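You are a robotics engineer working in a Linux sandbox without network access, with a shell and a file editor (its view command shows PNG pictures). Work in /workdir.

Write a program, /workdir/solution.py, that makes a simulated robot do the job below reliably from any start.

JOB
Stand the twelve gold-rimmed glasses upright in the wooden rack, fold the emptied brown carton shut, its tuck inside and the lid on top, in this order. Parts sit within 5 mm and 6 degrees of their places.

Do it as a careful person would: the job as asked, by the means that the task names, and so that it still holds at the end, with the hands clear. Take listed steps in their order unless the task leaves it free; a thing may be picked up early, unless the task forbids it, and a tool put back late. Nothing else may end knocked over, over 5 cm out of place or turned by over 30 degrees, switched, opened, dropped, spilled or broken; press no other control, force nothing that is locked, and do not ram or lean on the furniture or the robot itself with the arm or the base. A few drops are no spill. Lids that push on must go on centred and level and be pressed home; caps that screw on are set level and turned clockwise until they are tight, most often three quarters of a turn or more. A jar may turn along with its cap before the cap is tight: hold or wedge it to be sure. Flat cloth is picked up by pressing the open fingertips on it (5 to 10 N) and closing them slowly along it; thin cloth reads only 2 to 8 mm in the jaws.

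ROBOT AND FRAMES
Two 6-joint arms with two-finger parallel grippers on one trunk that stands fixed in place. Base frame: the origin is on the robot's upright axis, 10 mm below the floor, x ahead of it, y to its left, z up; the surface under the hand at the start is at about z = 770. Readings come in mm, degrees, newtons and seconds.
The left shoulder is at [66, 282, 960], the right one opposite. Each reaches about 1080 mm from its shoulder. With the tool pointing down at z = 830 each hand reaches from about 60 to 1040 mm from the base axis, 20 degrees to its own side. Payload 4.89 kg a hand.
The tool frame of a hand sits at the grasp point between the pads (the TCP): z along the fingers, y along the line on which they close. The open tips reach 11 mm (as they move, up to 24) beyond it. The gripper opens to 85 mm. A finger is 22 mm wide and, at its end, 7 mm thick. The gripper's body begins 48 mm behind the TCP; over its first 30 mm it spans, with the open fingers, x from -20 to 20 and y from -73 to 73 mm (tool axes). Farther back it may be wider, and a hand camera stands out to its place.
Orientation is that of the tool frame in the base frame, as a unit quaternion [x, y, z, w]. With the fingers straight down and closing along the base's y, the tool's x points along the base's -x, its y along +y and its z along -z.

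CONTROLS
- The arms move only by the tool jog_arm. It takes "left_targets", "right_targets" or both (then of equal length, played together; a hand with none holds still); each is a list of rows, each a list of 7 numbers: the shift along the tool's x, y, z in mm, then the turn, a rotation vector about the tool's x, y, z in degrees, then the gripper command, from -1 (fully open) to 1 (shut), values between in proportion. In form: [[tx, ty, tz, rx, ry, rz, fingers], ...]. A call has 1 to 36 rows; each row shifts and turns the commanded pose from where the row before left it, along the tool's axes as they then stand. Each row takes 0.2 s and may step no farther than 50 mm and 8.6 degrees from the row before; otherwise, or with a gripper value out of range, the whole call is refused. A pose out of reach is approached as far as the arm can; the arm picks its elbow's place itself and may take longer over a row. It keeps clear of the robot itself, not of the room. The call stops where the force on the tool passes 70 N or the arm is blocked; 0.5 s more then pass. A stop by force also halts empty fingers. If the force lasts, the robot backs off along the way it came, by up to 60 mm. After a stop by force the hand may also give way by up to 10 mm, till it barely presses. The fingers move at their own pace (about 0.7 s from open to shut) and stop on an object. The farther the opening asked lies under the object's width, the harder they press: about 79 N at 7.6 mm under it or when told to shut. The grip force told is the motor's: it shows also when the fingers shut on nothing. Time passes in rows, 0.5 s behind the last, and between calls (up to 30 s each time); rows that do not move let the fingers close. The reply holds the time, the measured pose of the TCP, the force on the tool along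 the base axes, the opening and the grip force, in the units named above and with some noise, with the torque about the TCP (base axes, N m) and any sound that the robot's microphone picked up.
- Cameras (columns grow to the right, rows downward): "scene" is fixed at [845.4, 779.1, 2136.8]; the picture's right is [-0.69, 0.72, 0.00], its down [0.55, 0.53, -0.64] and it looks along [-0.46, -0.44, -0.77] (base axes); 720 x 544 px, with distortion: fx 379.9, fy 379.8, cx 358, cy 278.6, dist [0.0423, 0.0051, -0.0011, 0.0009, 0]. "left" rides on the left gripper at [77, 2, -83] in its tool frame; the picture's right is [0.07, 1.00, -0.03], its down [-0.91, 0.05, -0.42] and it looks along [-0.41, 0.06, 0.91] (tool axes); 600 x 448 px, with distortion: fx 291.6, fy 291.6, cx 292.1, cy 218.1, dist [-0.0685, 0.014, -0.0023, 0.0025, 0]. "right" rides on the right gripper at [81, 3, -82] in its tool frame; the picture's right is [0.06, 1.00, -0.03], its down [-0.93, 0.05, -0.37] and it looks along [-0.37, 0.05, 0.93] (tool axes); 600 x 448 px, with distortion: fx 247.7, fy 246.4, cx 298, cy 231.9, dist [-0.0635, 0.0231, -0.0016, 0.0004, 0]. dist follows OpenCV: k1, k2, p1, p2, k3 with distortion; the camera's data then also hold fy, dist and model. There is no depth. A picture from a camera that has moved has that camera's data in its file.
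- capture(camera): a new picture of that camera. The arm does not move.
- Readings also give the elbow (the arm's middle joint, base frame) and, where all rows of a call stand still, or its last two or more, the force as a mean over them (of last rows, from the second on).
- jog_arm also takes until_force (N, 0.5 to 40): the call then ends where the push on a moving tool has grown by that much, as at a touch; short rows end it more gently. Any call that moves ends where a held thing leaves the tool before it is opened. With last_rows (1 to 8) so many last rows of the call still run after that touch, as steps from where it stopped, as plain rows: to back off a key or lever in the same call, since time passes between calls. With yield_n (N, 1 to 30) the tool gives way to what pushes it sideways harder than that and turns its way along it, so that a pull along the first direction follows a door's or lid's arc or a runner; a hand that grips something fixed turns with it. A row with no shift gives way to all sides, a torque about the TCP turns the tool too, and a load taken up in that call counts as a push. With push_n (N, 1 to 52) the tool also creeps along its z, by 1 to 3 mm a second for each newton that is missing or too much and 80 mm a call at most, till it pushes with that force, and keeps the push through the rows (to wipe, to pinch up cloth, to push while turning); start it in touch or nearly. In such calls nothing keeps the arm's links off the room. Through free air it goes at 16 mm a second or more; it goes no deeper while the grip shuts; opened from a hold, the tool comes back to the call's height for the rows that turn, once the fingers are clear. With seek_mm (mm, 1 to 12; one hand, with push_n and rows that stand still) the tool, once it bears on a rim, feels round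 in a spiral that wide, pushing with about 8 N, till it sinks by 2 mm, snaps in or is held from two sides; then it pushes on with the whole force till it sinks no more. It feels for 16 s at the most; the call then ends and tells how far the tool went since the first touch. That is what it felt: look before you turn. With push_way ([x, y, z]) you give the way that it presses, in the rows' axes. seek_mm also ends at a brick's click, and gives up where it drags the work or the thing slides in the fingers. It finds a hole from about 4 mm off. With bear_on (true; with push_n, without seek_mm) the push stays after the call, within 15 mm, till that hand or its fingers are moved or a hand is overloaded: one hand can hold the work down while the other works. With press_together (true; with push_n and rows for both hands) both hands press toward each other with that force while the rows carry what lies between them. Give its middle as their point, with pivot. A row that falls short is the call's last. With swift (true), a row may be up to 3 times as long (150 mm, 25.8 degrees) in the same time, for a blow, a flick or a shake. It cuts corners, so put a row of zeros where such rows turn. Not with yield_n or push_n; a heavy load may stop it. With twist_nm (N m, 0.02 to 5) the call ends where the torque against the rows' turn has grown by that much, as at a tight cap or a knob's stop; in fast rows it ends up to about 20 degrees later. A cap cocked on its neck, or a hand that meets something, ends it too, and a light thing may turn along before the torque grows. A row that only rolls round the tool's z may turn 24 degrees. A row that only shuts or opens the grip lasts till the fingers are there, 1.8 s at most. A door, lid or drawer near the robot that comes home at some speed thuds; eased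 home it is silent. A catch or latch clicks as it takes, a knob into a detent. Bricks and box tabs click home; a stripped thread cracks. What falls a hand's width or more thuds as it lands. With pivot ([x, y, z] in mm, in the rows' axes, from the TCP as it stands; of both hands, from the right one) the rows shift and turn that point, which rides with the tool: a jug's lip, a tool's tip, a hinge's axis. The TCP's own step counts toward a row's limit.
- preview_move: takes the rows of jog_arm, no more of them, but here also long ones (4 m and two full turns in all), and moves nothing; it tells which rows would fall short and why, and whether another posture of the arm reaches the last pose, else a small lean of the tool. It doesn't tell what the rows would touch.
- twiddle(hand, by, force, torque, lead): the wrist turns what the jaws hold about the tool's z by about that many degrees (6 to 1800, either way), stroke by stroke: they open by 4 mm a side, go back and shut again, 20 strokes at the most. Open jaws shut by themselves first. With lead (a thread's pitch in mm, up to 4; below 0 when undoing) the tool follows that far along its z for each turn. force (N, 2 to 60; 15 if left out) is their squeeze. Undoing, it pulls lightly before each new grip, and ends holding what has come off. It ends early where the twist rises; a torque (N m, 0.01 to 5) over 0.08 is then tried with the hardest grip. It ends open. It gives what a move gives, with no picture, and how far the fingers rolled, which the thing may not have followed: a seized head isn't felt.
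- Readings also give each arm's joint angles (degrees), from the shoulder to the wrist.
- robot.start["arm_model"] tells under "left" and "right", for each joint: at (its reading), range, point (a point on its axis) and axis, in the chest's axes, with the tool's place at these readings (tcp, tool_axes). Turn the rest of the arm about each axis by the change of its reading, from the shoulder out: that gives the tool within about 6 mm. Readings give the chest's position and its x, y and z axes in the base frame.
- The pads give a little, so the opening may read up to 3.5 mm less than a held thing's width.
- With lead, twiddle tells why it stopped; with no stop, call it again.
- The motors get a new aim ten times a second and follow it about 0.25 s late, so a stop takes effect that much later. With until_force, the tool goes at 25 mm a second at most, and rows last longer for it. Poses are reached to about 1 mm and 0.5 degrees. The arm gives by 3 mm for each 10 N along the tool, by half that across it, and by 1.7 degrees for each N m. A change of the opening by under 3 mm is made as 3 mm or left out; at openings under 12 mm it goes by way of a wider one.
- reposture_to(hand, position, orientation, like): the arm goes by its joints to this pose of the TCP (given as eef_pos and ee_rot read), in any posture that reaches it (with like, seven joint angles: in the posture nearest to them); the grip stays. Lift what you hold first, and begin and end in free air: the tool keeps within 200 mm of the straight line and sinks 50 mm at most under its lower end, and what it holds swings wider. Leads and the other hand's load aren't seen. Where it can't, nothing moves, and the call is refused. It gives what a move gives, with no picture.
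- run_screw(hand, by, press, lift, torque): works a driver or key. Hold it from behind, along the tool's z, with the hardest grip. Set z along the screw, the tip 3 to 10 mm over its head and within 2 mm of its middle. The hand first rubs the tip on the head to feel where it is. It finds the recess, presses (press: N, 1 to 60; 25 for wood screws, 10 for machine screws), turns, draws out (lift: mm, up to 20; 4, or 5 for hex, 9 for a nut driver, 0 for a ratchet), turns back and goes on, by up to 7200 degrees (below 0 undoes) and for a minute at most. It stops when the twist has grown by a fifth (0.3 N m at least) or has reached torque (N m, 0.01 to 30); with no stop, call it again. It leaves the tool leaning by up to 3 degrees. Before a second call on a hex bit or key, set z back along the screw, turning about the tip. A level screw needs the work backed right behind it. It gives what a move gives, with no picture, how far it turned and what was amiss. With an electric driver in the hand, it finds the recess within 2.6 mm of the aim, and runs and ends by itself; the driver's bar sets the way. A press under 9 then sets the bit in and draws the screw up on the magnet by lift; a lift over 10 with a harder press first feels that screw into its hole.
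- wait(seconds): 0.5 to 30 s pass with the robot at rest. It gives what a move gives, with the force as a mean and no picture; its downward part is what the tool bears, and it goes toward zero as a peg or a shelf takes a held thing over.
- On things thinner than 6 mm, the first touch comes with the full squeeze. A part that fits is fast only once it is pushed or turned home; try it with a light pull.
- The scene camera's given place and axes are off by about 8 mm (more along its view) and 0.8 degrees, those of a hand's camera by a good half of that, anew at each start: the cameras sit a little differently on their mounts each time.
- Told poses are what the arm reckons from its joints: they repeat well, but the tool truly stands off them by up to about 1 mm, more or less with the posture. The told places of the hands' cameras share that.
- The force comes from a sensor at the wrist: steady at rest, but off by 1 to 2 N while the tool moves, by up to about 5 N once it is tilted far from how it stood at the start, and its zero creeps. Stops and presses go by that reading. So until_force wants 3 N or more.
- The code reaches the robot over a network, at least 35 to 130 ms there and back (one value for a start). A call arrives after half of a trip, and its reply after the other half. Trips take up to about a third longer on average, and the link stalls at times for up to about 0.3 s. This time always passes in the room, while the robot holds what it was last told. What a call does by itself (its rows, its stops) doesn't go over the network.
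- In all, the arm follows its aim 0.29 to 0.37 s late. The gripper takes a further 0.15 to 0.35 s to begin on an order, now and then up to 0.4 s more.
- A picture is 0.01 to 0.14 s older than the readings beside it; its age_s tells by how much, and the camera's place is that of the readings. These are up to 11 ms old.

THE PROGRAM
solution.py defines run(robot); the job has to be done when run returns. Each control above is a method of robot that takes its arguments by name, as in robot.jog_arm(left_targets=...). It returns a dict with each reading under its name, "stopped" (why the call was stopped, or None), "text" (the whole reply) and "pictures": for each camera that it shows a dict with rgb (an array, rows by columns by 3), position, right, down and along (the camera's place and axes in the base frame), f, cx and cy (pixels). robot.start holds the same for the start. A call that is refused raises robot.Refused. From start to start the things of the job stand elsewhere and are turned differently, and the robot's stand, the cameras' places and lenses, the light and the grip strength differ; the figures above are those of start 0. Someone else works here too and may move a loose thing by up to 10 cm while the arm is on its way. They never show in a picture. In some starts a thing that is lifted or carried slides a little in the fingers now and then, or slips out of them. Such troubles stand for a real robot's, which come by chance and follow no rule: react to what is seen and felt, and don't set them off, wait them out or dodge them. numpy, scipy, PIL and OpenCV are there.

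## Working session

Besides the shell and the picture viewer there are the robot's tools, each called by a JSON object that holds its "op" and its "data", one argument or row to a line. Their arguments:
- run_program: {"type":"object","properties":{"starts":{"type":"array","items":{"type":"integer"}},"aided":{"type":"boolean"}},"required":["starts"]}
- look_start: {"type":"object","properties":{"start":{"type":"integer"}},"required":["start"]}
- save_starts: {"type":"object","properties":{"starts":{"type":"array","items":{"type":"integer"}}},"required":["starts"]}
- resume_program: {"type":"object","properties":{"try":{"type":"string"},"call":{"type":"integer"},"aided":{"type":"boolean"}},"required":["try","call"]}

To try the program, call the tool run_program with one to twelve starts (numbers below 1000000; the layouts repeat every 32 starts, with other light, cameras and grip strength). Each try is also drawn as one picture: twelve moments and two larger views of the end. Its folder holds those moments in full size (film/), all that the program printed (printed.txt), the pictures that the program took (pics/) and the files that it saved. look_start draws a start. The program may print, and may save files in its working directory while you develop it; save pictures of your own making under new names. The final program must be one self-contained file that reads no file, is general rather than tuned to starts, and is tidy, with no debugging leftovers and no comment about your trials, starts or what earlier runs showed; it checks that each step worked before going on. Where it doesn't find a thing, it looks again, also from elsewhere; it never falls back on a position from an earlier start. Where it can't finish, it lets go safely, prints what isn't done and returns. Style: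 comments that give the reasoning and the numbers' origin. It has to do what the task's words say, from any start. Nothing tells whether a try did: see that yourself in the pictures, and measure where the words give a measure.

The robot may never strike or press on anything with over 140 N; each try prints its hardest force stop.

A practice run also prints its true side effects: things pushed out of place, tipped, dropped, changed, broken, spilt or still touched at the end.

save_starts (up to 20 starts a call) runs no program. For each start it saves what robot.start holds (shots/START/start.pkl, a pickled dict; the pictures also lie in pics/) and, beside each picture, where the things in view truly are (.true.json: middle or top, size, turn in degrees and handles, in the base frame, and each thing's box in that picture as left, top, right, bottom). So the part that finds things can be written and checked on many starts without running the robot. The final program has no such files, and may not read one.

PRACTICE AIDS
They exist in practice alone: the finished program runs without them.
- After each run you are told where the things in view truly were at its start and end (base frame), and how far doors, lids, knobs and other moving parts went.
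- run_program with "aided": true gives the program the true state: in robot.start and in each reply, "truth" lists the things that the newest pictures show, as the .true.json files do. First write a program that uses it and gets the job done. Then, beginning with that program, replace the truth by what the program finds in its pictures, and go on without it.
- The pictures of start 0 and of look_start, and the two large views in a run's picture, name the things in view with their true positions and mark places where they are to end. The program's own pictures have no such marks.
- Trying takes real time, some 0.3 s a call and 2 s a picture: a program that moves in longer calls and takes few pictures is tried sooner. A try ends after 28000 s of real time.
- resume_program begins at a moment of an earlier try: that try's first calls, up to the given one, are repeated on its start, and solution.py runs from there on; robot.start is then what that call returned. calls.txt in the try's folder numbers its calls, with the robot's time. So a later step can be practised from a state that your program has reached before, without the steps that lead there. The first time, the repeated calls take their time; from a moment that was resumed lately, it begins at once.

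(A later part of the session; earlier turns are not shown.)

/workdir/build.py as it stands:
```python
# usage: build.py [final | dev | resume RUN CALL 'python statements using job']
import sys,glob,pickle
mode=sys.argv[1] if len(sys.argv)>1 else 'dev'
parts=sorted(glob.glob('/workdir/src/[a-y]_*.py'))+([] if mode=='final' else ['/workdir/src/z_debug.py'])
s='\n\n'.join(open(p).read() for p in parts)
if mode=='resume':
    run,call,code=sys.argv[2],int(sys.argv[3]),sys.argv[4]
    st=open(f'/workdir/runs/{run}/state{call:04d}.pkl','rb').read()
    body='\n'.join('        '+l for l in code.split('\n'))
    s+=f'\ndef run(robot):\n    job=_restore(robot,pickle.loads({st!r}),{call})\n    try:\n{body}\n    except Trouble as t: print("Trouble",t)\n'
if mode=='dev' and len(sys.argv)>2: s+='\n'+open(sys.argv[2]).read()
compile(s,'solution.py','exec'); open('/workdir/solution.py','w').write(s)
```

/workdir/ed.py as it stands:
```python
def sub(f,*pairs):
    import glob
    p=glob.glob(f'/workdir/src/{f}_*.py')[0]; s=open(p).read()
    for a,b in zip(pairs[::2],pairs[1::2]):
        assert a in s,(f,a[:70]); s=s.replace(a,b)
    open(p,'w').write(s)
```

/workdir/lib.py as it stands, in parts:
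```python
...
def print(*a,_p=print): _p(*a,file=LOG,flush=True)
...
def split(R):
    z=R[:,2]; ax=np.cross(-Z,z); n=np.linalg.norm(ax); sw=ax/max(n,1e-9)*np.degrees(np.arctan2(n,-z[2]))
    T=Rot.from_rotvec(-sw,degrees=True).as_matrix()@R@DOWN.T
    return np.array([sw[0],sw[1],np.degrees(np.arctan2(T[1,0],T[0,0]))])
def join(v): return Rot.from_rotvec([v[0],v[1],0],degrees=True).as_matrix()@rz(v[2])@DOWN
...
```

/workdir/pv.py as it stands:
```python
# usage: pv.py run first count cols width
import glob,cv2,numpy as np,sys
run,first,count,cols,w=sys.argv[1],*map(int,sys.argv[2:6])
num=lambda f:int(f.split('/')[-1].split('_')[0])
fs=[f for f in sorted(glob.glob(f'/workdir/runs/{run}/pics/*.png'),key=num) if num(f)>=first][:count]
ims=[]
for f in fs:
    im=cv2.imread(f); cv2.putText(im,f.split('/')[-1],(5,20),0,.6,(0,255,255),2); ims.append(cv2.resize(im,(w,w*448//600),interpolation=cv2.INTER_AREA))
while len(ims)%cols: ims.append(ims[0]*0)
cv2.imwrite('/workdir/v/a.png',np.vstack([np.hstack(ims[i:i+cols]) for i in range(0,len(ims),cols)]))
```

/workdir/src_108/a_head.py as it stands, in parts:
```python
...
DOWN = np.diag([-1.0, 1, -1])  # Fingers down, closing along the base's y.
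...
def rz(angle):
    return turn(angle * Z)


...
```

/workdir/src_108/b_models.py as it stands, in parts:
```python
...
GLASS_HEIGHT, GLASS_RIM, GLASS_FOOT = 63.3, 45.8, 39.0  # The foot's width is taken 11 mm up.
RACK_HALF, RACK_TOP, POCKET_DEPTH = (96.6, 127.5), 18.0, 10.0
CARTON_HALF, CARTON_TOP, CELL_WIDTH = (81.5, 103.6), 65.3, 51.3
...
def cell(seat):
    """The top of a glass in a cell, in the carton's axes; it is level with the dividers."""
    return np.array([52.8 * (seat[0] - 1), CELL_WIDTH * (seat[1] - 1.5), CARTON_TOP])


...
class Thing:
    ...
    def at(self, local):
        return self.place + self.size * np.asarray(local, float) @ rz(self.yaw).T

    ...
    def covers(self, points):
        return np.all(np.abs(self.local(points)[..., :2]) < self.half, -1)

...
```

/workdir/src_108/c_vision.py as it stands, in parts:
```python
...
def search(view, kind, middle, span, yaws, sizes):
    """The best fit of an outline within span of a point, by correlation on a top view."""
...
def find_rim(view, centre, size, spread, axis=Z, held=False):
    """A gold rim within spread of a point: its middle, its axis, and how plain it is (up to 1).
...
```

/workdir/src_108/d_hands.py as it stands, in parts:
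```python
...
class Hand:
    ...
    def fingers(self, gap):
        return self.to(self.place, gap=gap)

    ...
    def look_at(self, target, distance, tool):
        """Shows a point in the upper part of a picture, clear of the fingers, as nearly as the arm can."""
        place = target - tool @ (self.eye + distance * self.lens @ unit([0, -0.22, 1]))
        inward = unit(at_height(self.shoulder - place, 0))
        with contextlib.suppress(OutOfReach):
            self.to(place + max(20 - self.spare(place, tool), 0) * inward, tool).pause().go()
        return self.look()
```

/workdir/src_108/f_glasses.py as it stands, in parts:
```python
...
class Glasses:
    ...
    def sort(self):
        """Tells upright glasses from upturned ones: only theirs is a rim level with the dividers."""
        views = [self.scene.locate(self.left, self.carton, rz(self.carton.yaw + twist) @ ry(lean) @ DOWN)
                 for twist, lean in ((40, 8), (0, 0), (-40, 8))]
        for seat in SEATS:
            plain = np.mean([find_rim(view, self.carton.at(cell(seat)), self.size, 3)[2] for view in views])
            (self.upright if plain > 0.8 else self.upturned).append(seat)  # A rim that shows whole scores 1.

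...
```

```bash
cd /workdir && python3 pv.py 108_start165 164 4 2 750; cp v/a.png v/b.png; python3 - <<'EOF'
import re
L=[l.split() for l in open('/workdir/runs/108_start161/calls.txt')]
print(''.join((f'\n{l[0]}:C' if l[3]=='capture' else f' {float(l[1])-float(p[1]):.0f}') for p,l in zip(L[130:345],L[131:346])).replace('\n',' | '))
EOF
```

```text
 2 | 133:C 4 4 | 136:C 5 2 2 1 1 2 2 2 8 2 3 | 148:C 3 1 4 7 | 153:C 1 3 1 2 1 2 | 160:C 4 4 | 163:C 2 | 165:C 2 | 167:C 4 1 2 4 2 1 3 | 175:C 3 | 177:C 4 3 | 180:C 4 | 182:C 3 | 184:C 3 | 186:C 2 | 188:C 5 6 1 | 192:C 3 4 | 195:C 1 1 2 6 4 | 201:C 1 3 1 2 1 2 | 208:C 3 4 | 211:C 5 2 2 1 2 2 2 1 8 2 3 | 223:C 3 2 4 7 | 228:C 1 3 1 2 1 2 | 235:C 4 4 | 238:C 5 2 2 1 1 2 2 1 8 2 3 | 250:C 3 1 4 7 | 255:C 1 3 1 2 1 2 | 262:C 4 4 | 265:C 2 | 267:C 2 | 269:C 5 2 6 4 1 2 2 1 8 2 3 | 281:C 3 1 4 7 | 286:C 1 3 1 2 1 2 | 293:C 4 4 | 296:C 2 | 298:C 2 | 300:C 5 1 2 2 4 2 1 3 | 309:C 3 | 311:C 4 3 | 314:C 4 | 316:C 3 | 318:C 3 | 320:C 2 | 322:C 5 6 1 | 326:C 3 3 | 329:C 1 1 2 6 4 | 335:C 1 3 1 2 1 2 | 342:C 5 | 344:C 5 1
```

View /workdir/v/b.png

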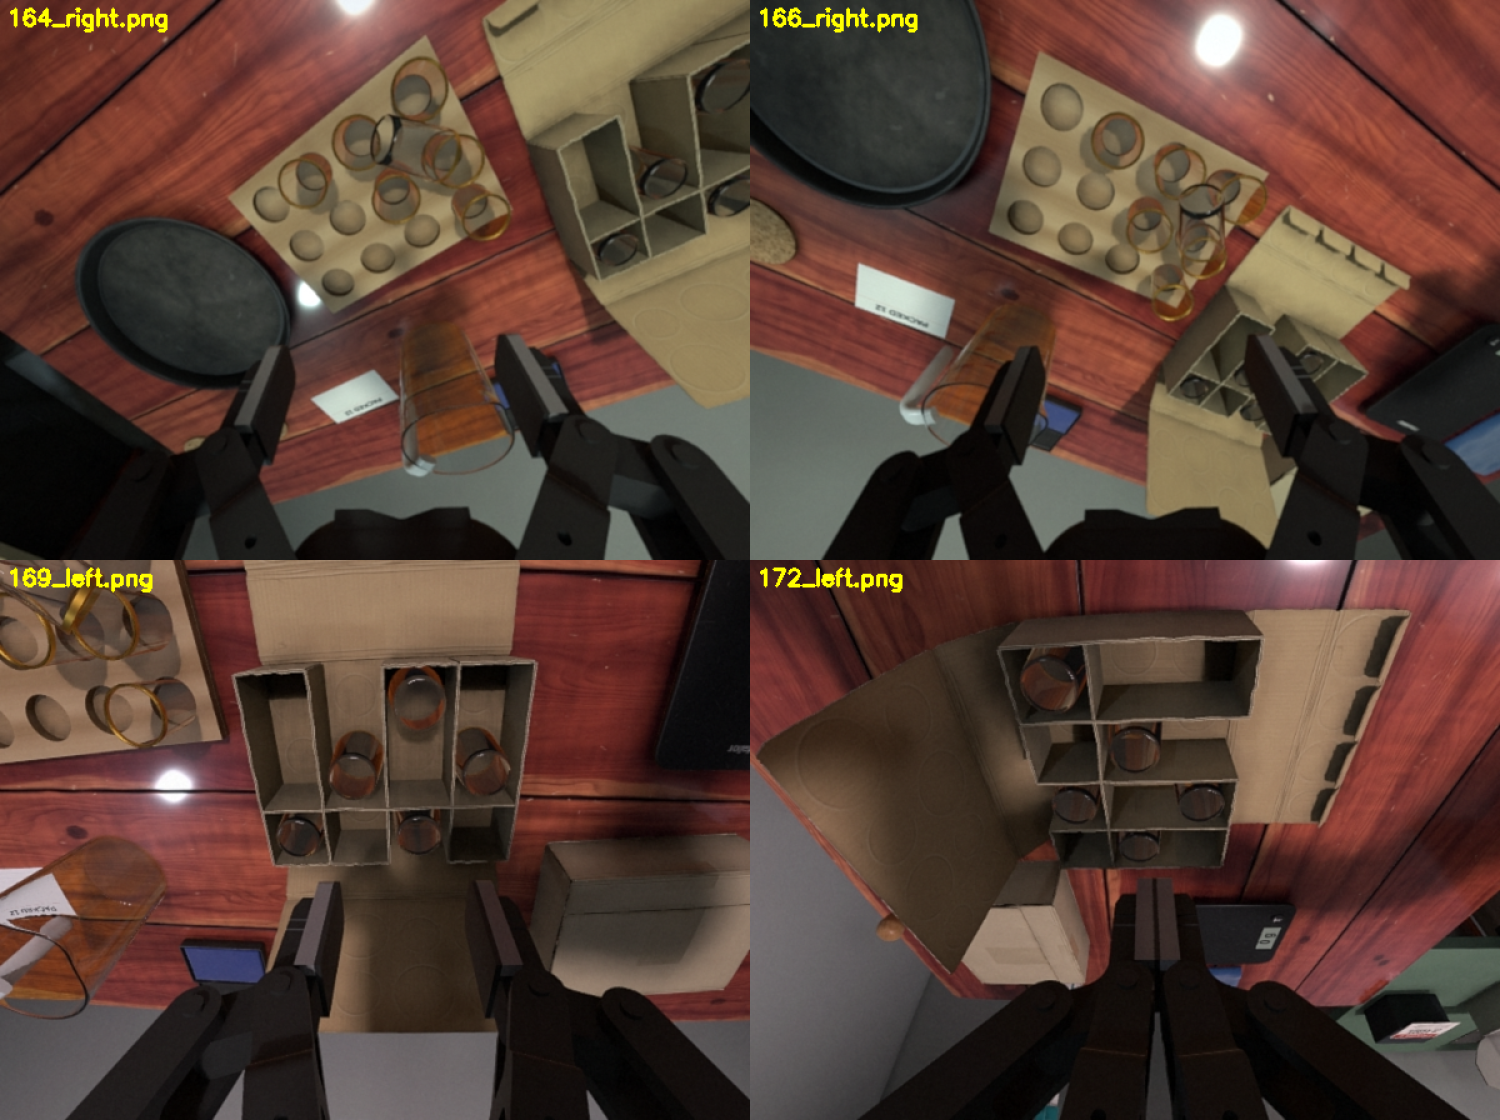

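```bash
cd /workdir && ls runs/108_start161/pics | grep png | sort -n | sed -n 1,62p | tr '\n' ' '; python3 - <<'EOF'
L=[l.split() for l in open('/workdir/runs/108_start161/calls.txt')]
print(''.join((f'\n{l[0]}:C' if l[3]=='capture' else f' {float(l[1])-float(p[1]):.0f}') for p,l in zip(L[0:135],L[1:136])).replace('\n',' | '))
EOF
```

```text
000_left.png 000_right.png 000_scene.png 004_left.png 008_right.png 012_left.png 014_left.png 017_left.png 019_left.png 023_right.png 026_right.png 028_right.png 031_right.png 035_left.png 038_left.png 040_left.png 044_right.png 059_left.png 066_left.png 075_left.png 077_left.png 085_left.png 093_left.png 096_left.png 103_left.png 111_left.png 113_left.png 121_left.png 129_left.png 131_left.png 146_right.png 152_right.png 154_right.png 156_right.png 164_right.png 167_left.png 181_right.png 187_right.png 194_right.png 198_left.png 200_left.png 202_left.png 211_right.png 213_right.png 216_left.png 218_left.png 221_left.png 223_left.png 225_left.png 229_left.png 233_left.png 239_left.png 247_left.png 250_left.png 263_right.png 269_right.png 276_right.png 280_left.png 293_right.png 298_right.png 306_right.png 309_left.png  2 | 3:C 5 3 | 6:C 3 2 | 9:C 3 | 11:C 5 | 13:C 3 | 15:C 5 3 | 18:C 3 | 20:C 3 | 22:C 3 | 24:C 7 4 | 27:C 2 | 29:C 2 | 31:C 3 3 | 34:C 1 3 2 2 2 2 2 2 3 3 | 45:C 1 1 2 6 5 | 51:C 1 3 1 2 1 2 | 58:C 3 | 60:C 1 1 2 6 4 | 66:C 1 3 1 2 1 2 | 73:C 3 | 75:C 1 1 2 6 4 | 81:C 1 3 1 2 1 2 | 88:C 2 | 90:C 1 1 2 6 4 | 96:C 1 3 1 2 1 2 | 103:C 5 | 105:C 5 2 4 4 1 2 2 1 8 1 3 | 117:C 3 1 4 7 | 122:C 2 | 124:C 2 | 126:C 1 3 1 2 1 2 | 133:C 4 4 | 136:C
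```

```bash
cd /workdir && python3 pv.py 108_start161 35 3 3 640; cp v/a.png /tmp/1.png; python3 pv.py 108_start161 198 3 3 640; python3 -c "
import cv2,numpy as np
cv2.imwrite('v/a.png',np.vstack([cv2.imread('/tmp/1.png'),cv2.imread('v/a.png')]))"; grep -h "rim .*sort" runs/096_*/log.txt runs/084_*/log.txt | awk '{print $NF}' | sort | uniq -c | tr '\n' ' '
```

```text
      2 q0.17       1 q0.18       3 q0.19       1 q0.20       1 q0.21       1 q0.22       7 q0.23       5 q0.24       6 q0.25       3 q0.26       4 q0.27       5 q0.28      10 q0.29      10 q0.30      10 q0.31       9 q0.32      11 q0.33      13 q0.34      10 q0.35      12 q0.36      18 q0.37      14 q0.38      17 q0.39      16 q0.40       8 q0.41      17 q0.42      10 q0.43       7 q0.44      10 q0.45       7 q0.46       9 q0.47       1 q0.48       5 q0.49       8 q0.50       6 q0.51      10 q0.52      10 q0.53       5 q0.54       3 q0.55      10 q0.56       4 q0.57       1 q0.58       5 q0.59       3 q0.60       4 q0.61       6 q0.62       6 q0.63       4 q0.64       4 q0.65       2 q0.66       1 q0.67       1 q0.71       1 q0.72       2 q0.75       1 q0.76       1 q0.78       1 q0.79       2 q0.81       1 q0.82       2 q0.83       1 q0.84       2 q0.86       4 q0.87       3 q0.88       1 q0.89       7 q0.90       4 q0.91       5 q0.92       7 q0.93       8 q0.94      11 q0.95      12 q0.96      13 q0.97      20 q0.98      46 q0.99     209 q1.00 
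```

View /workdir/v/a.png

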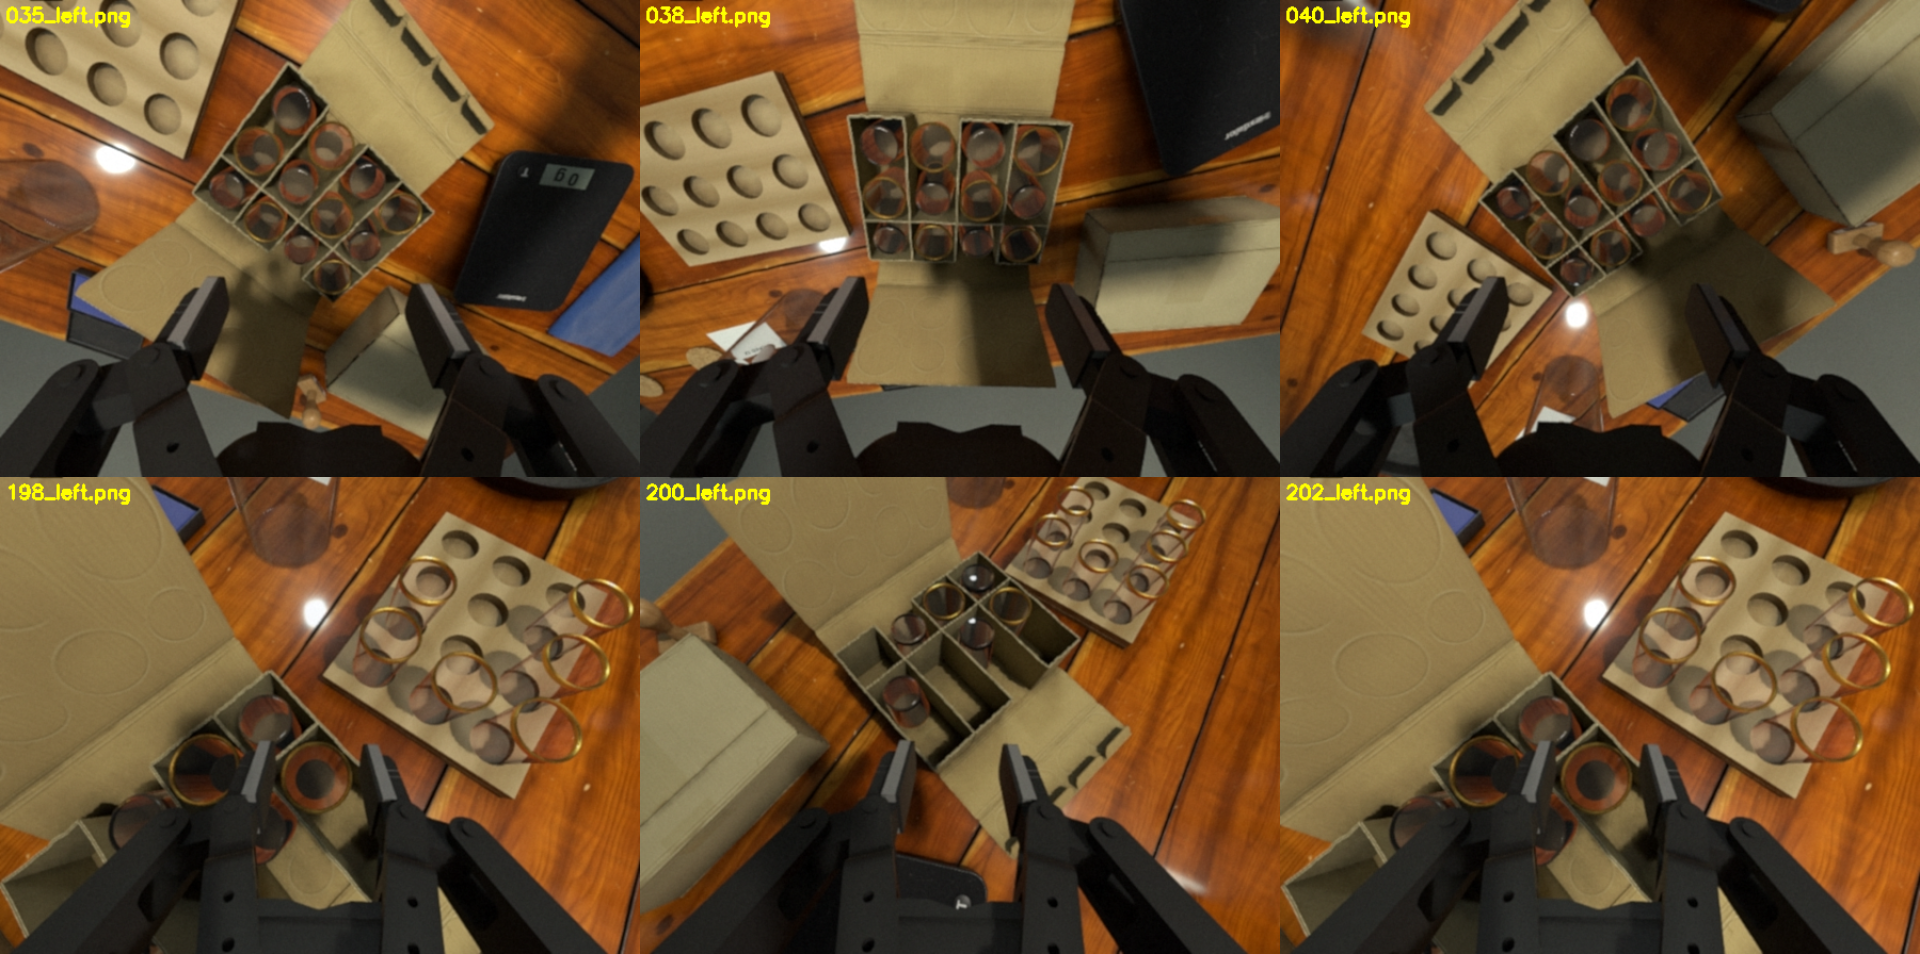

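```bash
cd /workdir && python3 - <<'EOF'
import glob,re,numpy as np
for f in sorted(glob.glob('runs/0[89]*/log.txt')+glob.glob('runs/10*/log.txt')):
    q=[float(l.split('q')[-1]) for l in open(f) if re.search(r'rim .*sort',l)]
    c=[float(l.split('q')[-1]) for l in open(f) if re.search(r'rim take_from_inside<rack_up',l)]
    if len(q)==36:
        m=np.sort(np.reshape(q,(12,3)).mean(1)); print(f.split('/')[1],m[[0,5,6,11]].round(2),min(c or [9]),end=' | ')
EOF
```

```text
081_start31 [0.26 0.4  0.96 1.  ] 1.0 | 081_start33 [0.35 0.52 0.96 1.  ] 1.0 | 081_start40 [0.4  0.65 0.92 0.99] 1.0 | 081_start50 [0.24 0.55 0.94 1.  ] 1.0 | 081_start59 [0.4  0.61 1.   1.  ] 1.0 | 081_start9 [0.32 0.61 0.98 1.  ] 1.0 | 084_start66 [0.26 0.44 0.84 0.99] 1.0 | 084_start68 [0.41 0.59 1.   1.  ] 1.0 | 084_start70 [0.26 0.54 0.91 0.99] 1.0 | 084_start73 [0.38 0.5  0.95 1.  ] 1.0 | 084_start75 [0.3  0.59 0.98 1.  ] 1.0 | 084_start77 [0.37 0.6  0.99 1.  ] 1.0 | 084_start79 [0.28 0.71 0.99 1.  ] 1.0 | 084_start81 [0.33 0.5  0.89 1.  ] 1.0 | 084_start83 [0.33 0.47 0.95 0.99] 1.0 | 084_start94 [0.36 0.68 1.   1.  ] 1.0 | 096_start101 [0.27 0.38 0.97 1.  ] 1.0 | 096_start114 [0.33 0.63 1.   1.  ] 1.0 | 096_start116 [0.26 0.41 0.97 1.  ] 1.0 | 096_start119 [0.3  0.47 0.96 1.  ] 1.0 | 096_start120 [0.32 0.54 0.97 1.  ] 1.0 | 096_start121 [0.37 0.56 0.96 1.  ] 1.0 | 096_start124 [0.22 0.35 0.83 0.92] 1.0 | 096_start125 [0.34 0.47 0.98 1.  ] 1.0 | 096_start97 [0.18 0.36 0.92 0.99] 1.0 | 096_start99 [0.36 0.57 1.   1.  ] 1.0 | 101_start103 [0.28 0.43 0.94 0.99] 1.0 | 101_start104 [0.35 0.57 1.   1.  ] 1.0 | 101_start106 [0.32 0.53 1.   1.  ] 1.0 | 101_start108 [0.24 0.46 0.98 1.  ] 0.99 | 101_start110 [0.42 0.57 1.   1.  ] 1.0 | 105_start107 [0.19 0.47 1.   1.  ] 1.0 | 105_start109 [0.36 0.57 1.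   1.  ] 1.0 | 105_start111 [0.26 0.65 0.93 1.  ] 1.0 | 105_start112 [0.4  0.56 1.   1.  ] 1.0 | 105_start113 [0.32 0.57 0.97 1.  ] 1.0 | 
```

```bash
cd /workdir && cat > /tmp/e.py <<'EOF'
from ed import sub
sub('f', '''            plain = np.mean([find_rim(view, self.carton.at(cell(seat)), self.size, 3)[2] for view in views])
''', '''            top = self.carton.at(cell(seat))
            plain = np.mean([find_rim(view, top, self.size, 3)[2] for view in views])
            if 0.55 < plain < 0.85:  # From afar, a rim in shade and a foot with gold shining through look alike.
                close = self.left.fingers(3).look_at(top, 170, rz(self.carton.yaw) @ DOWN)
                plain = find_rim(close, top, self.size, 3)[2]
''', '''        # It may also lie on the rack or on the carton, or have sunk some way between the dividers.
        grounds = np.vstack([table] + [table[thing.covers(table)] * [1, 1, 0] + thing.at((thing.top - sunk) * Z) * Z
                                       for thing, sunk in ((self.rack, 3), (self.carton, 3), (self.carton, 15))])
''', '''        # It may also lie on the rack or on the carton, or have sunk some way between rims or dividers.
        levels = ((self.rack, RACK_TOP - 3), (self.rack, RACK_TOP - POCKET_DEPTH + GLASS_HEIGHT - 12),
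                  (self.carton, CARTON_TOP - 3), (self.carton, CARTON_TOP - 15))
        grounds = np.vstack([table] + [table[thing.covers(table)] * [1, 1, 0] + thing.at(level * Z) * Z
                                       for thing, level in levels])
''')
EOF
PYTHONPATH=. python3 /tmp/e.py && python3 build.py dev && cat t49.py x3.py
```

```text
import os; os.environ['OMP_NUM_THREADS']=os.environ['OPENBLAS_NUM_THREADS']='1'
from dv import *
cv2.setNumThreads(1)
def known(run,n): return pickle.load(open(glob.glob(f'/workdir/runs/{run}/cap{n:03d}_*.pkl')[0],'rb'))['known']
def grounds(v,area):
    steps=np.arange(-140,141,5)
    table=(at_height(area,v.carton.place[2])+steps[:,None,None]*X+steps[:,None]*Y).reshape(-1,3)
    return np.vstack([table]+[table[t.covers(table)]*[1,1,0]+t.at((t.top-k)*Z)*Z for t,k in ((v.rack,3),(v.carton,3),(v.carton,15))])
jobs=[]
for f in sorted(glob.glob('runs/101_*/log.txt')):
    run=f.split('/')[1]; caps=[]; k=0
    for l in open(f):
        if 'DROP' in l: k=0
        if ' CAP ' in l: caps.append(int(l.split()[2]))
        if 'glass n8' in l:
            k+=1
            if k<=3: jobs.append((run,caps[-8:],[float(x) for x in l.split('[')[1].split(']')[0].split()],l.split(' q')[1].strip()))
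for run,ns,p,old in jobs[int(sys.argv[1])::2]:
    vs=[cap(run,n) for n in ns]; pose,q=find_glass(vs,grounds(vs[0],p),known(run,ns[0]),vs[0].rack.size,[])
    T=np.array([t['centre'] for v in vs for t in v.truth if 'shot' in t['name']])
    print(run[-3:],ns[0],'old',old,f'new {q:.2f} d{cdist(pose[None,:3],T).min():.0f}',flush=True)
# artificial drops soon after a lift
_rng=np.random.default_rng(); _D=set(); _go0=Hand.go
def _go(h,**k):
    g=_N['job'].glasses
    if h.rows and len(h.rows)>4 and h.load and h.load.name=='glass' and not hasattr(h.load,'met') and not k:
        h.load.met=True; stage=len(g.racked),_N['job'].shut
        p=0.1 if h.load.free==0 else 0 if h.place[2]<g.scene.table+125 else 0.6 if h.side=='right' else 0.85
        if stage not in _D and _rng.random()<p:
            _D.add(stage); n=int(_rng.integers(6,12)); gap=h.gap; h.rows=(h.rows+[[0]*6+h.rows[-1][6:]]*8)[:n+1]
            h.rows=[r[:6]+[1-h.load.free/42.5] if i>=n-1 else r for i,r in enumerate(h.rows)]
            _go0(h); h.settle(); h.grip(gap); log('DROP',_where(),n); raise Trouble('drop')
    return _go0(h,**k)
Hand.go=_go
```

{"op": "run_program", "data": {
  "starts": [161,165],
  "aided": true
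}}

```text
start 161: the program ran to its end; ended at 944 s after 415 calls; force stops 0; side effects: none; picture: runs/109_start161/film.png
truly, at the start (base frame, mm): wooden glass rack middle [757.0, -52.0, 770.0], turned -94.0 degrees; gold-rimmed shot glass middle [911.0, 290.0, 795.0], turned -107.0 degrees; gold-rimmed shot glass middle [896.0, 241.0, 795.0], turned -107.0 degrees; gold-rimmed shot glass middle [880.0, 191.0, 795.0], turned -107.0 degrees; gold-rimmed shot glass middle [864.0, 141.0, 795.0], turned -107.0 degrees; gold-rimmed shot glass middle [860.0, 306.0, 795.0], turned -107.0 degrees; gold-rimmed shot glass middle [845.0, 257.0, 795.0], turned -107.0 degrees; gold-rimmed shot glass middle [829.0, 207.0, 795.0], turned -107.0 degrees; gold-rimmed shot glass middle [813.0, 157.0, 795.0], turned -107.0 degrees; gold-rimmed shot glass middle [809.0, 322.0, 795.0], turned -107.0 degrees; gold-rimmed shot glass middle [794.0, 273.0, 795.0], turned -107.0 degrees; gold-rimmed shot glass middle [778.0, 223.0, 795.0], turned -107.0 degrees; gold-rimmed shot glass middle [762.0, 173.0, 795.0], turned -107.0 degrees; brown carton middle [837.0, 232.0, 794.0], turned -107.0 degrees; kitchen scale tare button middle [705.0, 450.0, 780.0], slid to -0.0 (shut 0.0, open 2.0); brown carton slotted tuck middle [651.0, 290.0, 773.0], turned to 40.0 degrees (shut 0.0, open 80.0)
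truly, at the end (base frame, mm): wooden glass rack middle [619.0, 171.0, 842.0], turned 0.0 degrees; gold-rimmed shot glass middle [713.0, 108.0, 873.0], turned -13.0 degrees; gold-rimmed shot glass middle [714.0, 170.0, 873.0], turned 140.0 degrees; gold-rimmed shot glass middle [651.0, 170.0, 873.0], turned -16.0 degrees; gold-rimmed shot glass middle [588.0, 169.0, 873.0], turned 139.0 degrees; gold-rimmed shot glass middle [713.0, 234.0, 873.0], turned 139.0 degrees; gold-rimmed shot glass middle [650.0, 109.0, 873.0], turned -13.0 degrees; gold-rimmed shot glass middle [651.0, 235.0, 873.0], turned 141.0 degrees; gold-rimmed shot glass middle [524.0, 172.0, 872.0], turned -12.0 degrees; gold-rimmed shot glass middle [589.0, 109.0, 873.0], turned -14.0 degrees; gold-rimmed shot glass middle [589.0, 234.0, 873.0], turned 142.0 degrees; gold-rimmed shot glass middle [525.0, 108.0, 872.0], turned -14.0 degrees; gold-rimmed shot glass middle [525.0, 235.0, 872.0], turned 141.0 degrees; brown carton middle [641.0, 212.0, 794.0], turned -90.0 degrees; brown carton top flap middle [585.0, 212.0, 829.0], turned to -0.0 degrees (shut 0.0, open 100.0); brown carton front wall middle [558.0, 212.0, 796.0], turned to 0.4 degrees (shut 0.0, open 90.0)
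truly, parts that move: kitchen scale tare button slides from 0 (shut) to 2 (open) mm: -0 at the start, -0 to -0 on the way, -0 at the end; brown carton slotted tuck turns from 0 (shut) to 80 (open) degrees: 40 at the start, -0.7 to 40.1 on the way, 2.4 at the end; brown carton lid turns from 0 (shut) to 100 (open) degrees: 60 at the start, -0 to 60.5 on the way, -0 at the end; brown carton top flap turns from 0 (shut) to 100 (open) degrees: 87.1 at the start, -0 to 91.3 on the way, -0 at the end; brown carton back wall turns from 0 (shut) to 90 (open) degrees: 40.1 at the start, 40.1 to 42.3 on the way, 42.3 at the end; brown carton front wall turns from 0 (shut) to 90 (open) degrees: 90 at the start, 0.4 to 90 on the way, 0.4 at the end
Done.

start 165: the program ran to its end; ended at 915 s after 392 calls; force stops 0; side effects: none; picture: runs/109_start165/film.png
truly, at the start (base frame, mm): wooden glass rack middle [678.0, -113.0, 778.0], turned -87.0 degrees; gold-rimmed shot glass middle [837.0, 233.0, 802.0], turned -89.0 degrees; gold-rimmed shot glass middle [837.0, 183.0, 802.0], turned -89.0 degrees; gold-rimmed shot glass middle [838.0, 133.0, 802.0], turned -89.0 degrees; gold-rimmed shot glass middle [839.0, 83.0, 802.0], turned -89.0 degrees; gold-rimmed shot glass middle [785.0, 232.0, 802.0], turned -89.0 degrees; gold-rimmed shot glass middle [786.0, 182.0, 802.0], turned -89.0 degrees; gold-rimmed shot glass middle [786.0, 132.0, 802.0], turned -89.0 degrees; gold-rimmed shot glass middle [787.0, 82.0, 802.0], turned -89.0 degrees; gold-rimmed shot glass middle [733.0, 232.0, 802.0], turned -89.0 degrees; gold-rimmed shot glass middle [734.0, 182.0, 802.0], turned -89.0 degrees; gold-rimmed shot glass middle [735.0, 131.0, 802.0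], turned -89.0 degrees; gold-rimmed shot glass middle [735.0, 81.0, 802.0], turned -89.0 degrees; brown carton middle [786.0, 157.0, 801.0], turned -89.0 degrees; kitchen scale tare button middle [603.0, 420.0, 788.0], slid to -0.0 (shut 0.0, open 2.0); kitchen scale middle [689.0, 475.0, 778.0], turned -90.0 degrees
truly, at the end (base frame, mm): wooden glass rack middle [612.0, 93.0, 847.0], turned 3.0 degrees; gold-rimmed shot glass middle [518.0, 149.0, 876.0], turned 0.0 degrees; gold-rimmed shot glass middle [705.0, 36.0, 877.0], turned 144.0 degrees; gold-rimmed shot glass middle [644.0, 34.0, 877.0], turned 0.0 degrees; gold-rimmed shot glass middle [702.0, 96.0, 877.0], turned 144.0 degrees; gold-rimmed shot glass middle [580.0, 92.0, 877.0], turned 144.0 degrees; gold-rimmed shot glass middle [643.0, 93.0, 877.0], turned 2.0 degrees; gold-rimmed shot glass middle [700.0, 157.0, 877.0], turned 142.0 degrees; gold-rimmed shot glass middle [521.0, 89.0, 876.0], turned 1.0 degrees; gold-rimmed shot glass middle [584.0, 31.0, 877.0], turned 0.0 degrees; gold-rimmed shot glass middle [638.0, 155.0, 877.0], turned 142.0 degrees; gold-rimmed shot glass middle [525.0, 29.0, 876.0], turned 0.0 degrees; gold-rimmed shot glass middle [578.0, 152.0, 877.0], turned 148.0 degrees; brown carton middle [633.0, 133.0, 801.0], turned -88.0 degrees; brown carton top flap middle [579.0, 131.0, 835.0], turned to -0.0 degrees (shut 0.0, open 100.0); kitchen scale tare button middle [603.0, 420.0, 788.0], slid to -0.0 (shut 0.0, open 2.0)
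truly, parts that move: kitchen scale tare button slides from 0 (shut) to 2 (open) mm: -0 at the start, -0 to -0 on the way, -0 at the end; brown carton lid turns from 0 (shut) to 100 (open) degrees: 60 at the start, -0 to 60.5 on the way, -0 at the end; brown carton slotted tuck turns from 0 (shut) to 80 (open) degrees: 40 at the start, -2.3 to 40.1 on the way, -0.1 at the end; brown carton front wall turns from 0 (shut) to 90 (open) degrees: 90 at the start, 90 to 90 on the way, 90 at the end; brown carton top flap turns from 0 (shut) to 100 (open) degrees: 87 at the start, -0 to 91.2 on the way, -0 at the end; brown carton back wall turns from 0 (shut) to 90 (open) degrees: 40.1 at the start, 40.1 to 41.9 on the way, 41.9 at the end
Done.
```

```bash
cd /workdir && for r in 161 165; do grep -A1 "CAP.*look_at<sort" runs/109_start$r/log.txt | grep rim | awk '{print $NF}' | tr '\n' ' '; echo; grep "rim .*sort" runs/109_start$r/log.txt | awk '{print $NF}' | tr '\n' ' '; echo; done; grep "^== rack_upturned" runs/109_start165/log.txt; N=$(grep -m1 "^== rack_upturned" runs/109_start165/log.txt | awk '{print $NF}'); python3 build.py resume 109_start165 $N 'g=job.glasses; h=job.left
for k,(seat,lean) in enumerate((((0.5,2.5),25),((0.5,2.4),75),((0.6,2.5),50))):
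    g.take_by_foot(g.carton.at(g.make_room(g.upturned.pop(0))))
    tool=leaning(g.carton.yaw-85,30-lean); mid=h.load.point-g.height/2*h.load.axis
    p=g.seated(seat)-tool@mid
    h.over(p,max(h.place[2],p[2]+70),tool).to(p+42*Z).go(); h.release(); h.by(30*Z).go(); log("DROP")
    for t in range(3):
        try:
            job.recover()
            while g.loose: job.rack_stray()
            break
        except Trouble as e: print("T",k,e)
    print(k,job.undone())'
```

```text
q0.63 q0.99 q1.00 q1.00 
q0.70 q0.59 q0.45 q0.63 q0.94 q0.90 q0.79 q0.32 q0.54 q0.53 q0.74 q0.97 q0.86 q0.85 q0.67 q0.59 q0.99 q0.51 q0.47 q0.44 q0.89 q0.93 q0.79 q0.21 q0.37 q0.40 q0.37 q0.34 q0.37 q0.91 q0.78 q0.74 q1.00 q0.25 q0.42 q0.42 q0.72 q0.63 q0.95 q1.00 
q0.71 
q0.66 q0.53 q0.28 q1.00 q1.00 q1.00 q0.56 q0.64 q0.69 q0.71 q1.00 q1.00 q1.00 q1.00 q1.00 q1.00 q0.60 q0.43 q0.41 q1.00 q1.00 q1.00 q0.30 q0.32 q0.56 q0.51 q0.27 q0.36 q1.00 q1.00 q1.00 q0.43 q0.23 q0.52 q1.00 q1.00 q1.00 
== rack_upturned () after call 123
== rack_upturned () after call 150
== rack_upturned () after call 177
== rack_upturned () after call 204
== rack_upturned () after call 231
== rack_upturned () after call 262
```

```bash
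cd /workdir && cat > /tmp/e.py <<'EOF'
from ed import sub
sub('f', "(self.upright if plain > 0.8 else self.upturned).append(seat)", "(self.upturned if plain < 0.85 else self.upright).append(seat)")
EOF
PYTHONPATH=. python3 /tmp/e.py; grep -n "def sort" -A 13 src/f_glasses.py; tail -16 solution.py | cut -c1-150
```

```text
32:    def sort(self):
33-        """Tells upright glasses from upturned ones: only theirs is a rim level with the dividers."""
34-        views = [self.scene.locate(self.left, self.carton, rz(self.carton.yaw + twist) @ ry(lean) @ DOWN)
35-                 for twist, lean in ((40, 8), (0, 0), (-40, 8))]
36-        for seat in SEATS:
37-            top = self.carton.at(cell(seat))
38-            plain = np.mean([find_rim(view, top, self.size, 3)[2] for view in views])
39-            if 0.55 < plain < 0.85:  # From afar, a rim in shade and a foot with gold shining through look alike.
40-                close = self.left.fingers(3).look_at(top, 170, rz(self.carton.yaw) @ DOWN)
41-                plain = find_rim(close, top, self.size, 3)[2]
42-            (self.upturned if plain < 0.85 else self.upright).append(seat)  # A rim that shows whole scores 1.
43-
44-    def shares(self, for_left):
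45-        """The free pockets for the left hand (so many nearest to it) and for the right, farthest first."""
    job=_restore(robot,pickle.loads(b'\x80\x04\x95\xe7\x07\x00\x00\x00\x00\x00\x00}\x94(\x8c\x03job\x94}\x94(\x8c\x0bfold_before\x94\x8c\x16numpy._cor
    try:
        g=job.glasses; h=job.left
        for k,(seat,lean) in enumerate((((0.5,2.5),25),((0.5,2.4),75),((0.6,2.5),50))):
            g.take_by_foot(g.carton.at(g.make_room(g.upturned.pop(0))))
            tool=leaning(g.carton.yaw-85,30-lean); mid=h.load.point-g.height/2*h.load.axis
            p=g.seated(seat)-tool@mid
            h.over(p,max(h.place[2],p[2]+70),tool).to(p+42*Z).go(); h.release(); h.by(30*Z).go(); log("DROP")
            for t in range(3):
                try:
                    job.recover()
                    while g.loose: job.rack_stray()
                    break
                except Trouble as e: print("T",k,e)
            print(k,job.undone())
    except Trouble as t: print("Trouble",t)
```

{"op": "resume_program", "data": {
  "try": "109_start165",
  "call": 123,
  "aided": true
}}

```text
start 165: the program ran to its end; ended at 438 s after 95 calls; force stops 0; side effects: dozen glass01 is still touched; picture: runs/110_start165/film.png
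truly, at the start (base frame, mm): wooden glass rack middle [678.0, -113.0, 778.0], turned -87.0 degrees; gold-rimmed shot glass middle [837.0, 233.0, 802.0], turned -89.0 degrees; gold-rimmed shot glass middle [837.0, 183.0, 802.0], turned -89.0 degrees; gold-rimmed shot glass middle [838.0, 133.0, 802.0], turned -89.0 degrees; gold-rimmed shot glass middle [839.0, 83.0, 802.0], turned -89.0 degrees; gold-rimmed shot glass middle [785.0, 232.0, 802.0], turned -89.0 degrees; gold-rimmed shot glass middle [786.0, 182.0, 802.0], turned -89.0 degrees; gold-rimmed shot glass middle [786.0, 132.0, 802.0], turned -89.0 degrees; gold-rimmed shot glass middle [787.0, 82.0, 802.0], turned -89.0 degrees; gold-rimmed shot glass middle [733.0, 232.0, 802.0], turned -89.0 degrees; gold-rimmed shot glass middle [734.0, 182.0, 802.0], turned -89.0 degrees; gold-rimmed shot glass middle [735.0, 131.0, 802.0], turned -89.0 degrees; gold-rimmed shot glass middle [735.0, 81.0, 802.0], turned -89.0 degrees; brown carton middle [786.0, 157.0, 801.0], turned -89.0 degrees; kitchen scale tare button middle [603.0, 420.0, 788.0], slid to -0.0 (shut 0.0, open 2.0); kitchen scale middle [689.0, 475.0, 778.0], turned -90.0 degrees
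truly, at the end (base frame, mm): wooden glass rack middle [678.0, -113.0, 778.0], turned -87.0 degrees; gold-rimmed shot glass middle [733.0, -19.0, 808.0], turned -90.0 degrees; gold-rimmed shot glass middle [837.0, 184.0, 802.0], turned -89.0 degrees; gold-rimmed shot glass middle [620.0, -146.0, 808.0], turned -90.0 degrees; gold-rimmed shot glass middle [839.0, 84.0, 802.0], turned -89.0 degrees; gold-rimmed shot glass middle [784.0, 233.0, 802.0], turned -89.0 degrees; gold-rimmed shot glass middle [677.0, -81.0, 808.0], turned -89.0 degrees; gold-rimmed shot glass middle [786.0, 133.0, 802.0], turned -89.0 degrees; gold-rimmed shot glass middle [673.0, -22.0, 808.0], turned -88.0 degrees; gold-rimmed shot glass middle [652.0, -43.0, 908.0], turned -98.0 degrees; gold-rimmed shot glass middle [613.0, -26.0, 808.0], turned -89.0 degrees; gold-rimmed shot glass middle [735.0, -81.0, 808.0], turned 139.0 degrees; brown carton middle [786.0, 158.0, 801.0], turned -89.0 degrees; brown carton slotted tuck middle [597.0, 154.0, 780.0], turned to 40.1 degrees (shut 0.0, open 80.0); brown carton front wall middle [674.0, 156.0, 771.0], turned to 90.0 degrees (shut 0.0, open 90.0); brown carton top flap middle [616.0, 155.0, 772.0], turned to 88.1 degrees (shut 0.0, open 100.0)
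truly, parts that move: kitchen scale tare button slides from 0 (shut) to 2 (open) mm: -0 at the start, -0 to -0 on the way, -0 at the end; brown carton lid turns from 0 (shut) to 100 (open) degrees: 60 at the start, 60 to 60.2 on the way, 60.2 at the end; brown carton slotted tuck turns from 0 (shut) to 80 (open) degrees: 40 at the start, 40 to 40.1 on the way, 40.1 at the end; brown carton front wall turns from 0 (shut) to 90 (open) degrees: 90 at the start, 90 to 90 on the way, 90 at the end; brown carton back wall turns from 0 (shut) to 90 (open) degrees: 40.1 at the start, 40.1 to 41.2 on the way, 41.2 at the end; brown carton top flap turns from 0 (shut) to 100 (open) degrees: 87.2 at the start, 87.2 to 88.1 on the way, 88.1 at the end
0 ['5 of the glasses are not in the rack', 'the carton is not shut']
Trouble a pose was out of reach
```

```bash
cd /workdir && grep -v "rim \|fit \|CAP\|look_at" runs/110_start165/log.txt | cut -c1-190 | sed -n 9,70p
```

```text
c135  l t251 grip<take_by_foot [761.2  87.6 835.5] e [ 0.2 -0.7 -0.3] F [0.7 0.1 1.2] gap 38.7   
c136  l t254  [645.9 -64.4 913.4] e [ 0.8 -1.5 -0.4] F [-0.1  0.1 -0.8] gap 38.7   
c137  l t255 grip<release [646.1 -64.2 913.2] e [ 1.  -1.3 -0.6] F [ 0.1  0.  -0.1] gap 52.8   
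c138  l t256  [645.7 -64.  942.7] e [ 0.6 -1.1 -1.1] F [ 0.4 -0.3 -0.5] gap 52.8   
DROP
== recover () after call 138
c139  l t258 free<free_hands<recover [644.9 -60.6 982.7] e [-0.3  0.   0.1] F [ 0.3 -0.2 -0.6] gap 52.8   
c140  l t261 free<free_hands<recover [500.2 300.6 999.5] e [ 0.2  0.6 -0.5] F [ 0.1 -0.5 -0.5] gap 52.8   
c141  r t263 free<free_hands<recover [ 419.8 -319.  1039.7] e [-0.1  0.2  0.3] F [ 0.1 -0.6 -0.9] gap 85.1   
c142  r t264 free<free_hands<recover [ 419.6 -320.   999.9] e [-0.4  0.  -0.1] F [ 0.  -0.5  0.7] gap 85.1   
c147  r t274 count_racked<recover [ 419.2 -320.3  999.6] e [-0.8 -0.3 -0.4] F [ 0.6 -0.4  0.2] gap 85.1   
c158  l t296 feel<probe<search_cells<recover [836.8 231.7 976.4] e [ 0.2 -0.4  0. ] F [ 0.  -0.4  0.2] gap 0.0   
c159  l t301 feel<probe<search_cells<recover [837.6 231.8 849.1] e [ 1.  -0.3  0.4] F [-0.2 -0.2  0. ] gap 0.0   
c160  l t303 probe<search_cells<recover [836.8 232.1 976.6] e [0.2 0.  0.2] F [-0.1 -0.1 -0.5] gap 0.0   
c162  l t304 feel<probe<search_cells<recover [837.8 131.5 976.2] e [-0.  -0.  -0.2] F [-0.1  0.3  0.2] gap 0.0   
c163  l t310 feel<probe<search_cells<recover [837.9 131.2 848.8] e [ 0.1 -0.3  0.1] F [ 0.2  0.  -0.1] gap 0.0   
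c164  l t312 probe<search_cells<recover [838.1 131.2 976.5] e [ 0.3 -0.3  0.1] F [ 0.  -0.1 -0.7] gap 0.0   
c166  l t313 feel<probe<search_cells<recover [787.   81.1 976. ] e [ 0.3  0.5 -0.4] F [-0.3  0.4 -0.3] gap 0.0   
c167  l t319 feel<probe<search_cells<recover [787.2  80.8 848.4] e [ 0.5  0.2 -0.3] F [ 0.1 -0.3  0.2] gap 0.0   
c168  l t320 probe<search_cells<recover [786.9  80.9 976.7] e [0.2 0.3 0.3] F [ 0.5 -0.1 -0.5] gap 0.0   
c170  l t323 recover [499.3 299.5 998.4] e [-0.7 -0.5 -1.6] F [0.4 0.2 0. ] gap 0.0   
    glass n4 [ 712.7 -143.   805.2] [ 73.7 -67.    9.4] q0.68 true (2, 86)
    glass n8 [ 712.4 -143.3  805. ] [ 74.7 -65.7  10.5] q0.57 true (2, 86)
c187  r t363 recover [ 420.1 -320.9  999.7] e [ 0.1 -0.9 -0.3] F [ 0.  -0.1  0. ] gap 0.0   
== rack_loose () after call 187
c188  r t364 rack_loose<rack_stray [ 421.  -364.3  999.9] e [ 1.  -1.  -0.1] F [0.  0.1 0.2] gap 0.0   
c189  l t368 feel<take_by_side<rack_loose<rack_stray [ 700.9 -134.2  887.2] e [-0.3 -0.7 -0.3] F [ 0.3 -0.2  0.3] gap 61.1   
c190  l t372 feel<take_by_side<rack_loose<rack_stray [ 701.4 -134.2  813.6] e [ 0.2 -0.7  1.1] F [ 0.1 -0.1  0.5] gap 61.1   
c191  l t374 grip<take_by_side<rack_loose<rack_stray [ 701.4 -134.3  813.7] e [ 0.2 -0.8  1.2] F [0.1 0.2 0.6] gap 40.0   
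c192  l t379 arrive<hand_over<turn_into_rack<rack_loose<rack_stray [505.2  32.3 879.1] e [-0.4 -0.7  0.1] F [0.  0.2 0. ] gap 39.7   
c193  r t382 look<hand_over<turn_into_rack<rack_loose<rack_stray [505.1 -67.9 899.1] e [-0.1 -0.8  0.1] F [-0.8 -1.6 -0.1] gap 60.0   
c195  r t385 grip<hand_over<turn_into_rack<rack_loose<rack_stray [505.1 -17.8 875.5] e [-0.1 -0.5 -0.2] F [-1.5 -2.1 -0.2] gap 44.5   
c196  l t386 grip<release<hand_over<turn_into_rack<rack_loose<rack_stray [505.3  32.4 879.1] e [0.1 0.1 0. ] F [ 0.6 -0.1  0.3] gap 61.6   
c197  l t390 hand_over<turn_into_rack<rack_loose<rack_stray [ 500.4  300.  1000. ] e [0.4 0.  0. ] F [ 0.6 -0.2 -0.3] gap 61.6   
c198  r t397 look<approach<stand_in_rack<turn_into_rack<rack_loose<rack_s [735.7 -80.6 922.6] e [-0.  0.  1.] F [-0.7 -1.1 -0.4] gap 44.5   
c200  r t398 feel<stand_in_rack<turn_into_rack<rack_loose<rack_stray [734.5 -80.6 922.5] e [-0.8  0.2 -0.1] F [-0.9 -0.9 -0.3] gap 44.5   
c201  r t401 feel<stand_in_rack<turn_into_rack<rack_loose<rack_stray [734.6 -81.1 860.6] e [-0.7 -0.3  0. ] F [ 0.  -1.1  0.1] gap 44.5   
c202  r t402 feel<stand_in_rack<turn_into_rack<rack_loose<rack_stray [734.7 -81.1 860.8] e [-0.6 -0.3  0.2] F [ 0.4 -1.2  0. ] gap 44.5   
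c203  r t404 feel<stand_in_rack<turn_into_rack<rack_loose<rack_stray [735.7 -80.5 842. ] e [0.4 0.3 8.4] F [-0.5 -1.1  1.6] gap 44.5 stopped in row 9 (right hand): the force on the tool chan
c204  r t406 grip<release<stand_in_rack<turn_into_rack<rack_loose<rack_st [735.7 -80.5 841.9] e [ 0.   0.  -0.1] F [-0.6 -1.   0.3] gap 53.1   
c205  r t407 look<stand_in_rack<turn_into_rack<rack_loose<rack_stray [735.5 -80.6 927. ] e [-0.2 -0.1  0. ] F [-0.2 -0.9 -0.3] gap 53.1   
c207  r t412 turn_into_rack<rack_loose<rack_stray [ 420.7 -321.6 1000.1] e [ 0.7 -1.6  0.1] F [-0.4 -0.2  0.1] gap 53.1   
c208  l t417 look<approach<make_room [728.  185.6 891.6] e [ 0.4 -0.6  0.2] F [0.7 0.8 1.9] gap 42.4   
c210  l t422 make_room [727.7 186.4 847.5] e [0.1 0.3 5.9] F [-0.2 -0.2 15.2] gap 38.1   
c211  l t423 grip<make_room [727.8 186.5 847.5] e [0.2 0.4 5.9] F [ 3.2 -0.2 14.5] gap 37.1   
c212  l t425 feel<make_room [753.1 186.9 849.8] e [-0.6  0.  -0.7] F [0.2 0.4 0.7] gap 37.1   
c213  l t426 feel<make_room [753.5 187.9 848.7] e [-0.2  1.   0.2] F [0.5 0.5 0.9] gap 37.1   
c214  l t427 grip<release<make_room [753.5 188.  849.1] e [-0.2  1.1  0.6] F [1.3 1.2 3.7] gap 42.9   
c215  l t430 feel<take_by_foot [758.8 187.9 867.7] e [-0.1  0.3 -0.1] F [ 0.9 -0.4  0.2] gap 52.8   
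c216  l t432 feel<take_by_foot [759.  187.7 835.3] e [ 0.1  0.1 -0.5] F [0.8 0.1 1.7] gap 52.8   
c217  l t434 grip<take_by_foot [759.  187.8 835.5] e [ 0.1  0.2 -0.3] F [0.6 0.1 1.3] gap 38.7   
c218  l t438  [654.6 -72.  923.9] e [ 7.1 19.3 28. ] F [-0.4  0.3 -0.1] gap 38.7   REACH
```

```bash
cd /workdir && python3 build.py resume 109_start165 123 'g=job.glasses; h=job.left
for k,(seat,head,lean) in enumerate((((0.5,2.5),135,-70),((0.5,2.5),90,-75),((0.4,2.6),120,-50))):
    g.take_by_foot(g.carton.at(g.make_room(g.upturned.pop(0))))
    tool=leaning(head,h.load.slant()+lean); mid=h.load.point-g.height/2*h.load.axis
    p=g.seated(seat)-tool@mid
    h.over(p,max(h.place[2],p[2]+70),tool).to(p+50*Z).feel(-50*Z); h.release(); h.by(30*Z).go(); log("DROP")
    for t in range(3):
        try:
            job.recover()
            while g.loose: job.rack_stray()
            break
        except Trouble as e: print("T",k,e)
    print(k,job.undone())
    if g.missing(): break'
```

```text
(no output)
```

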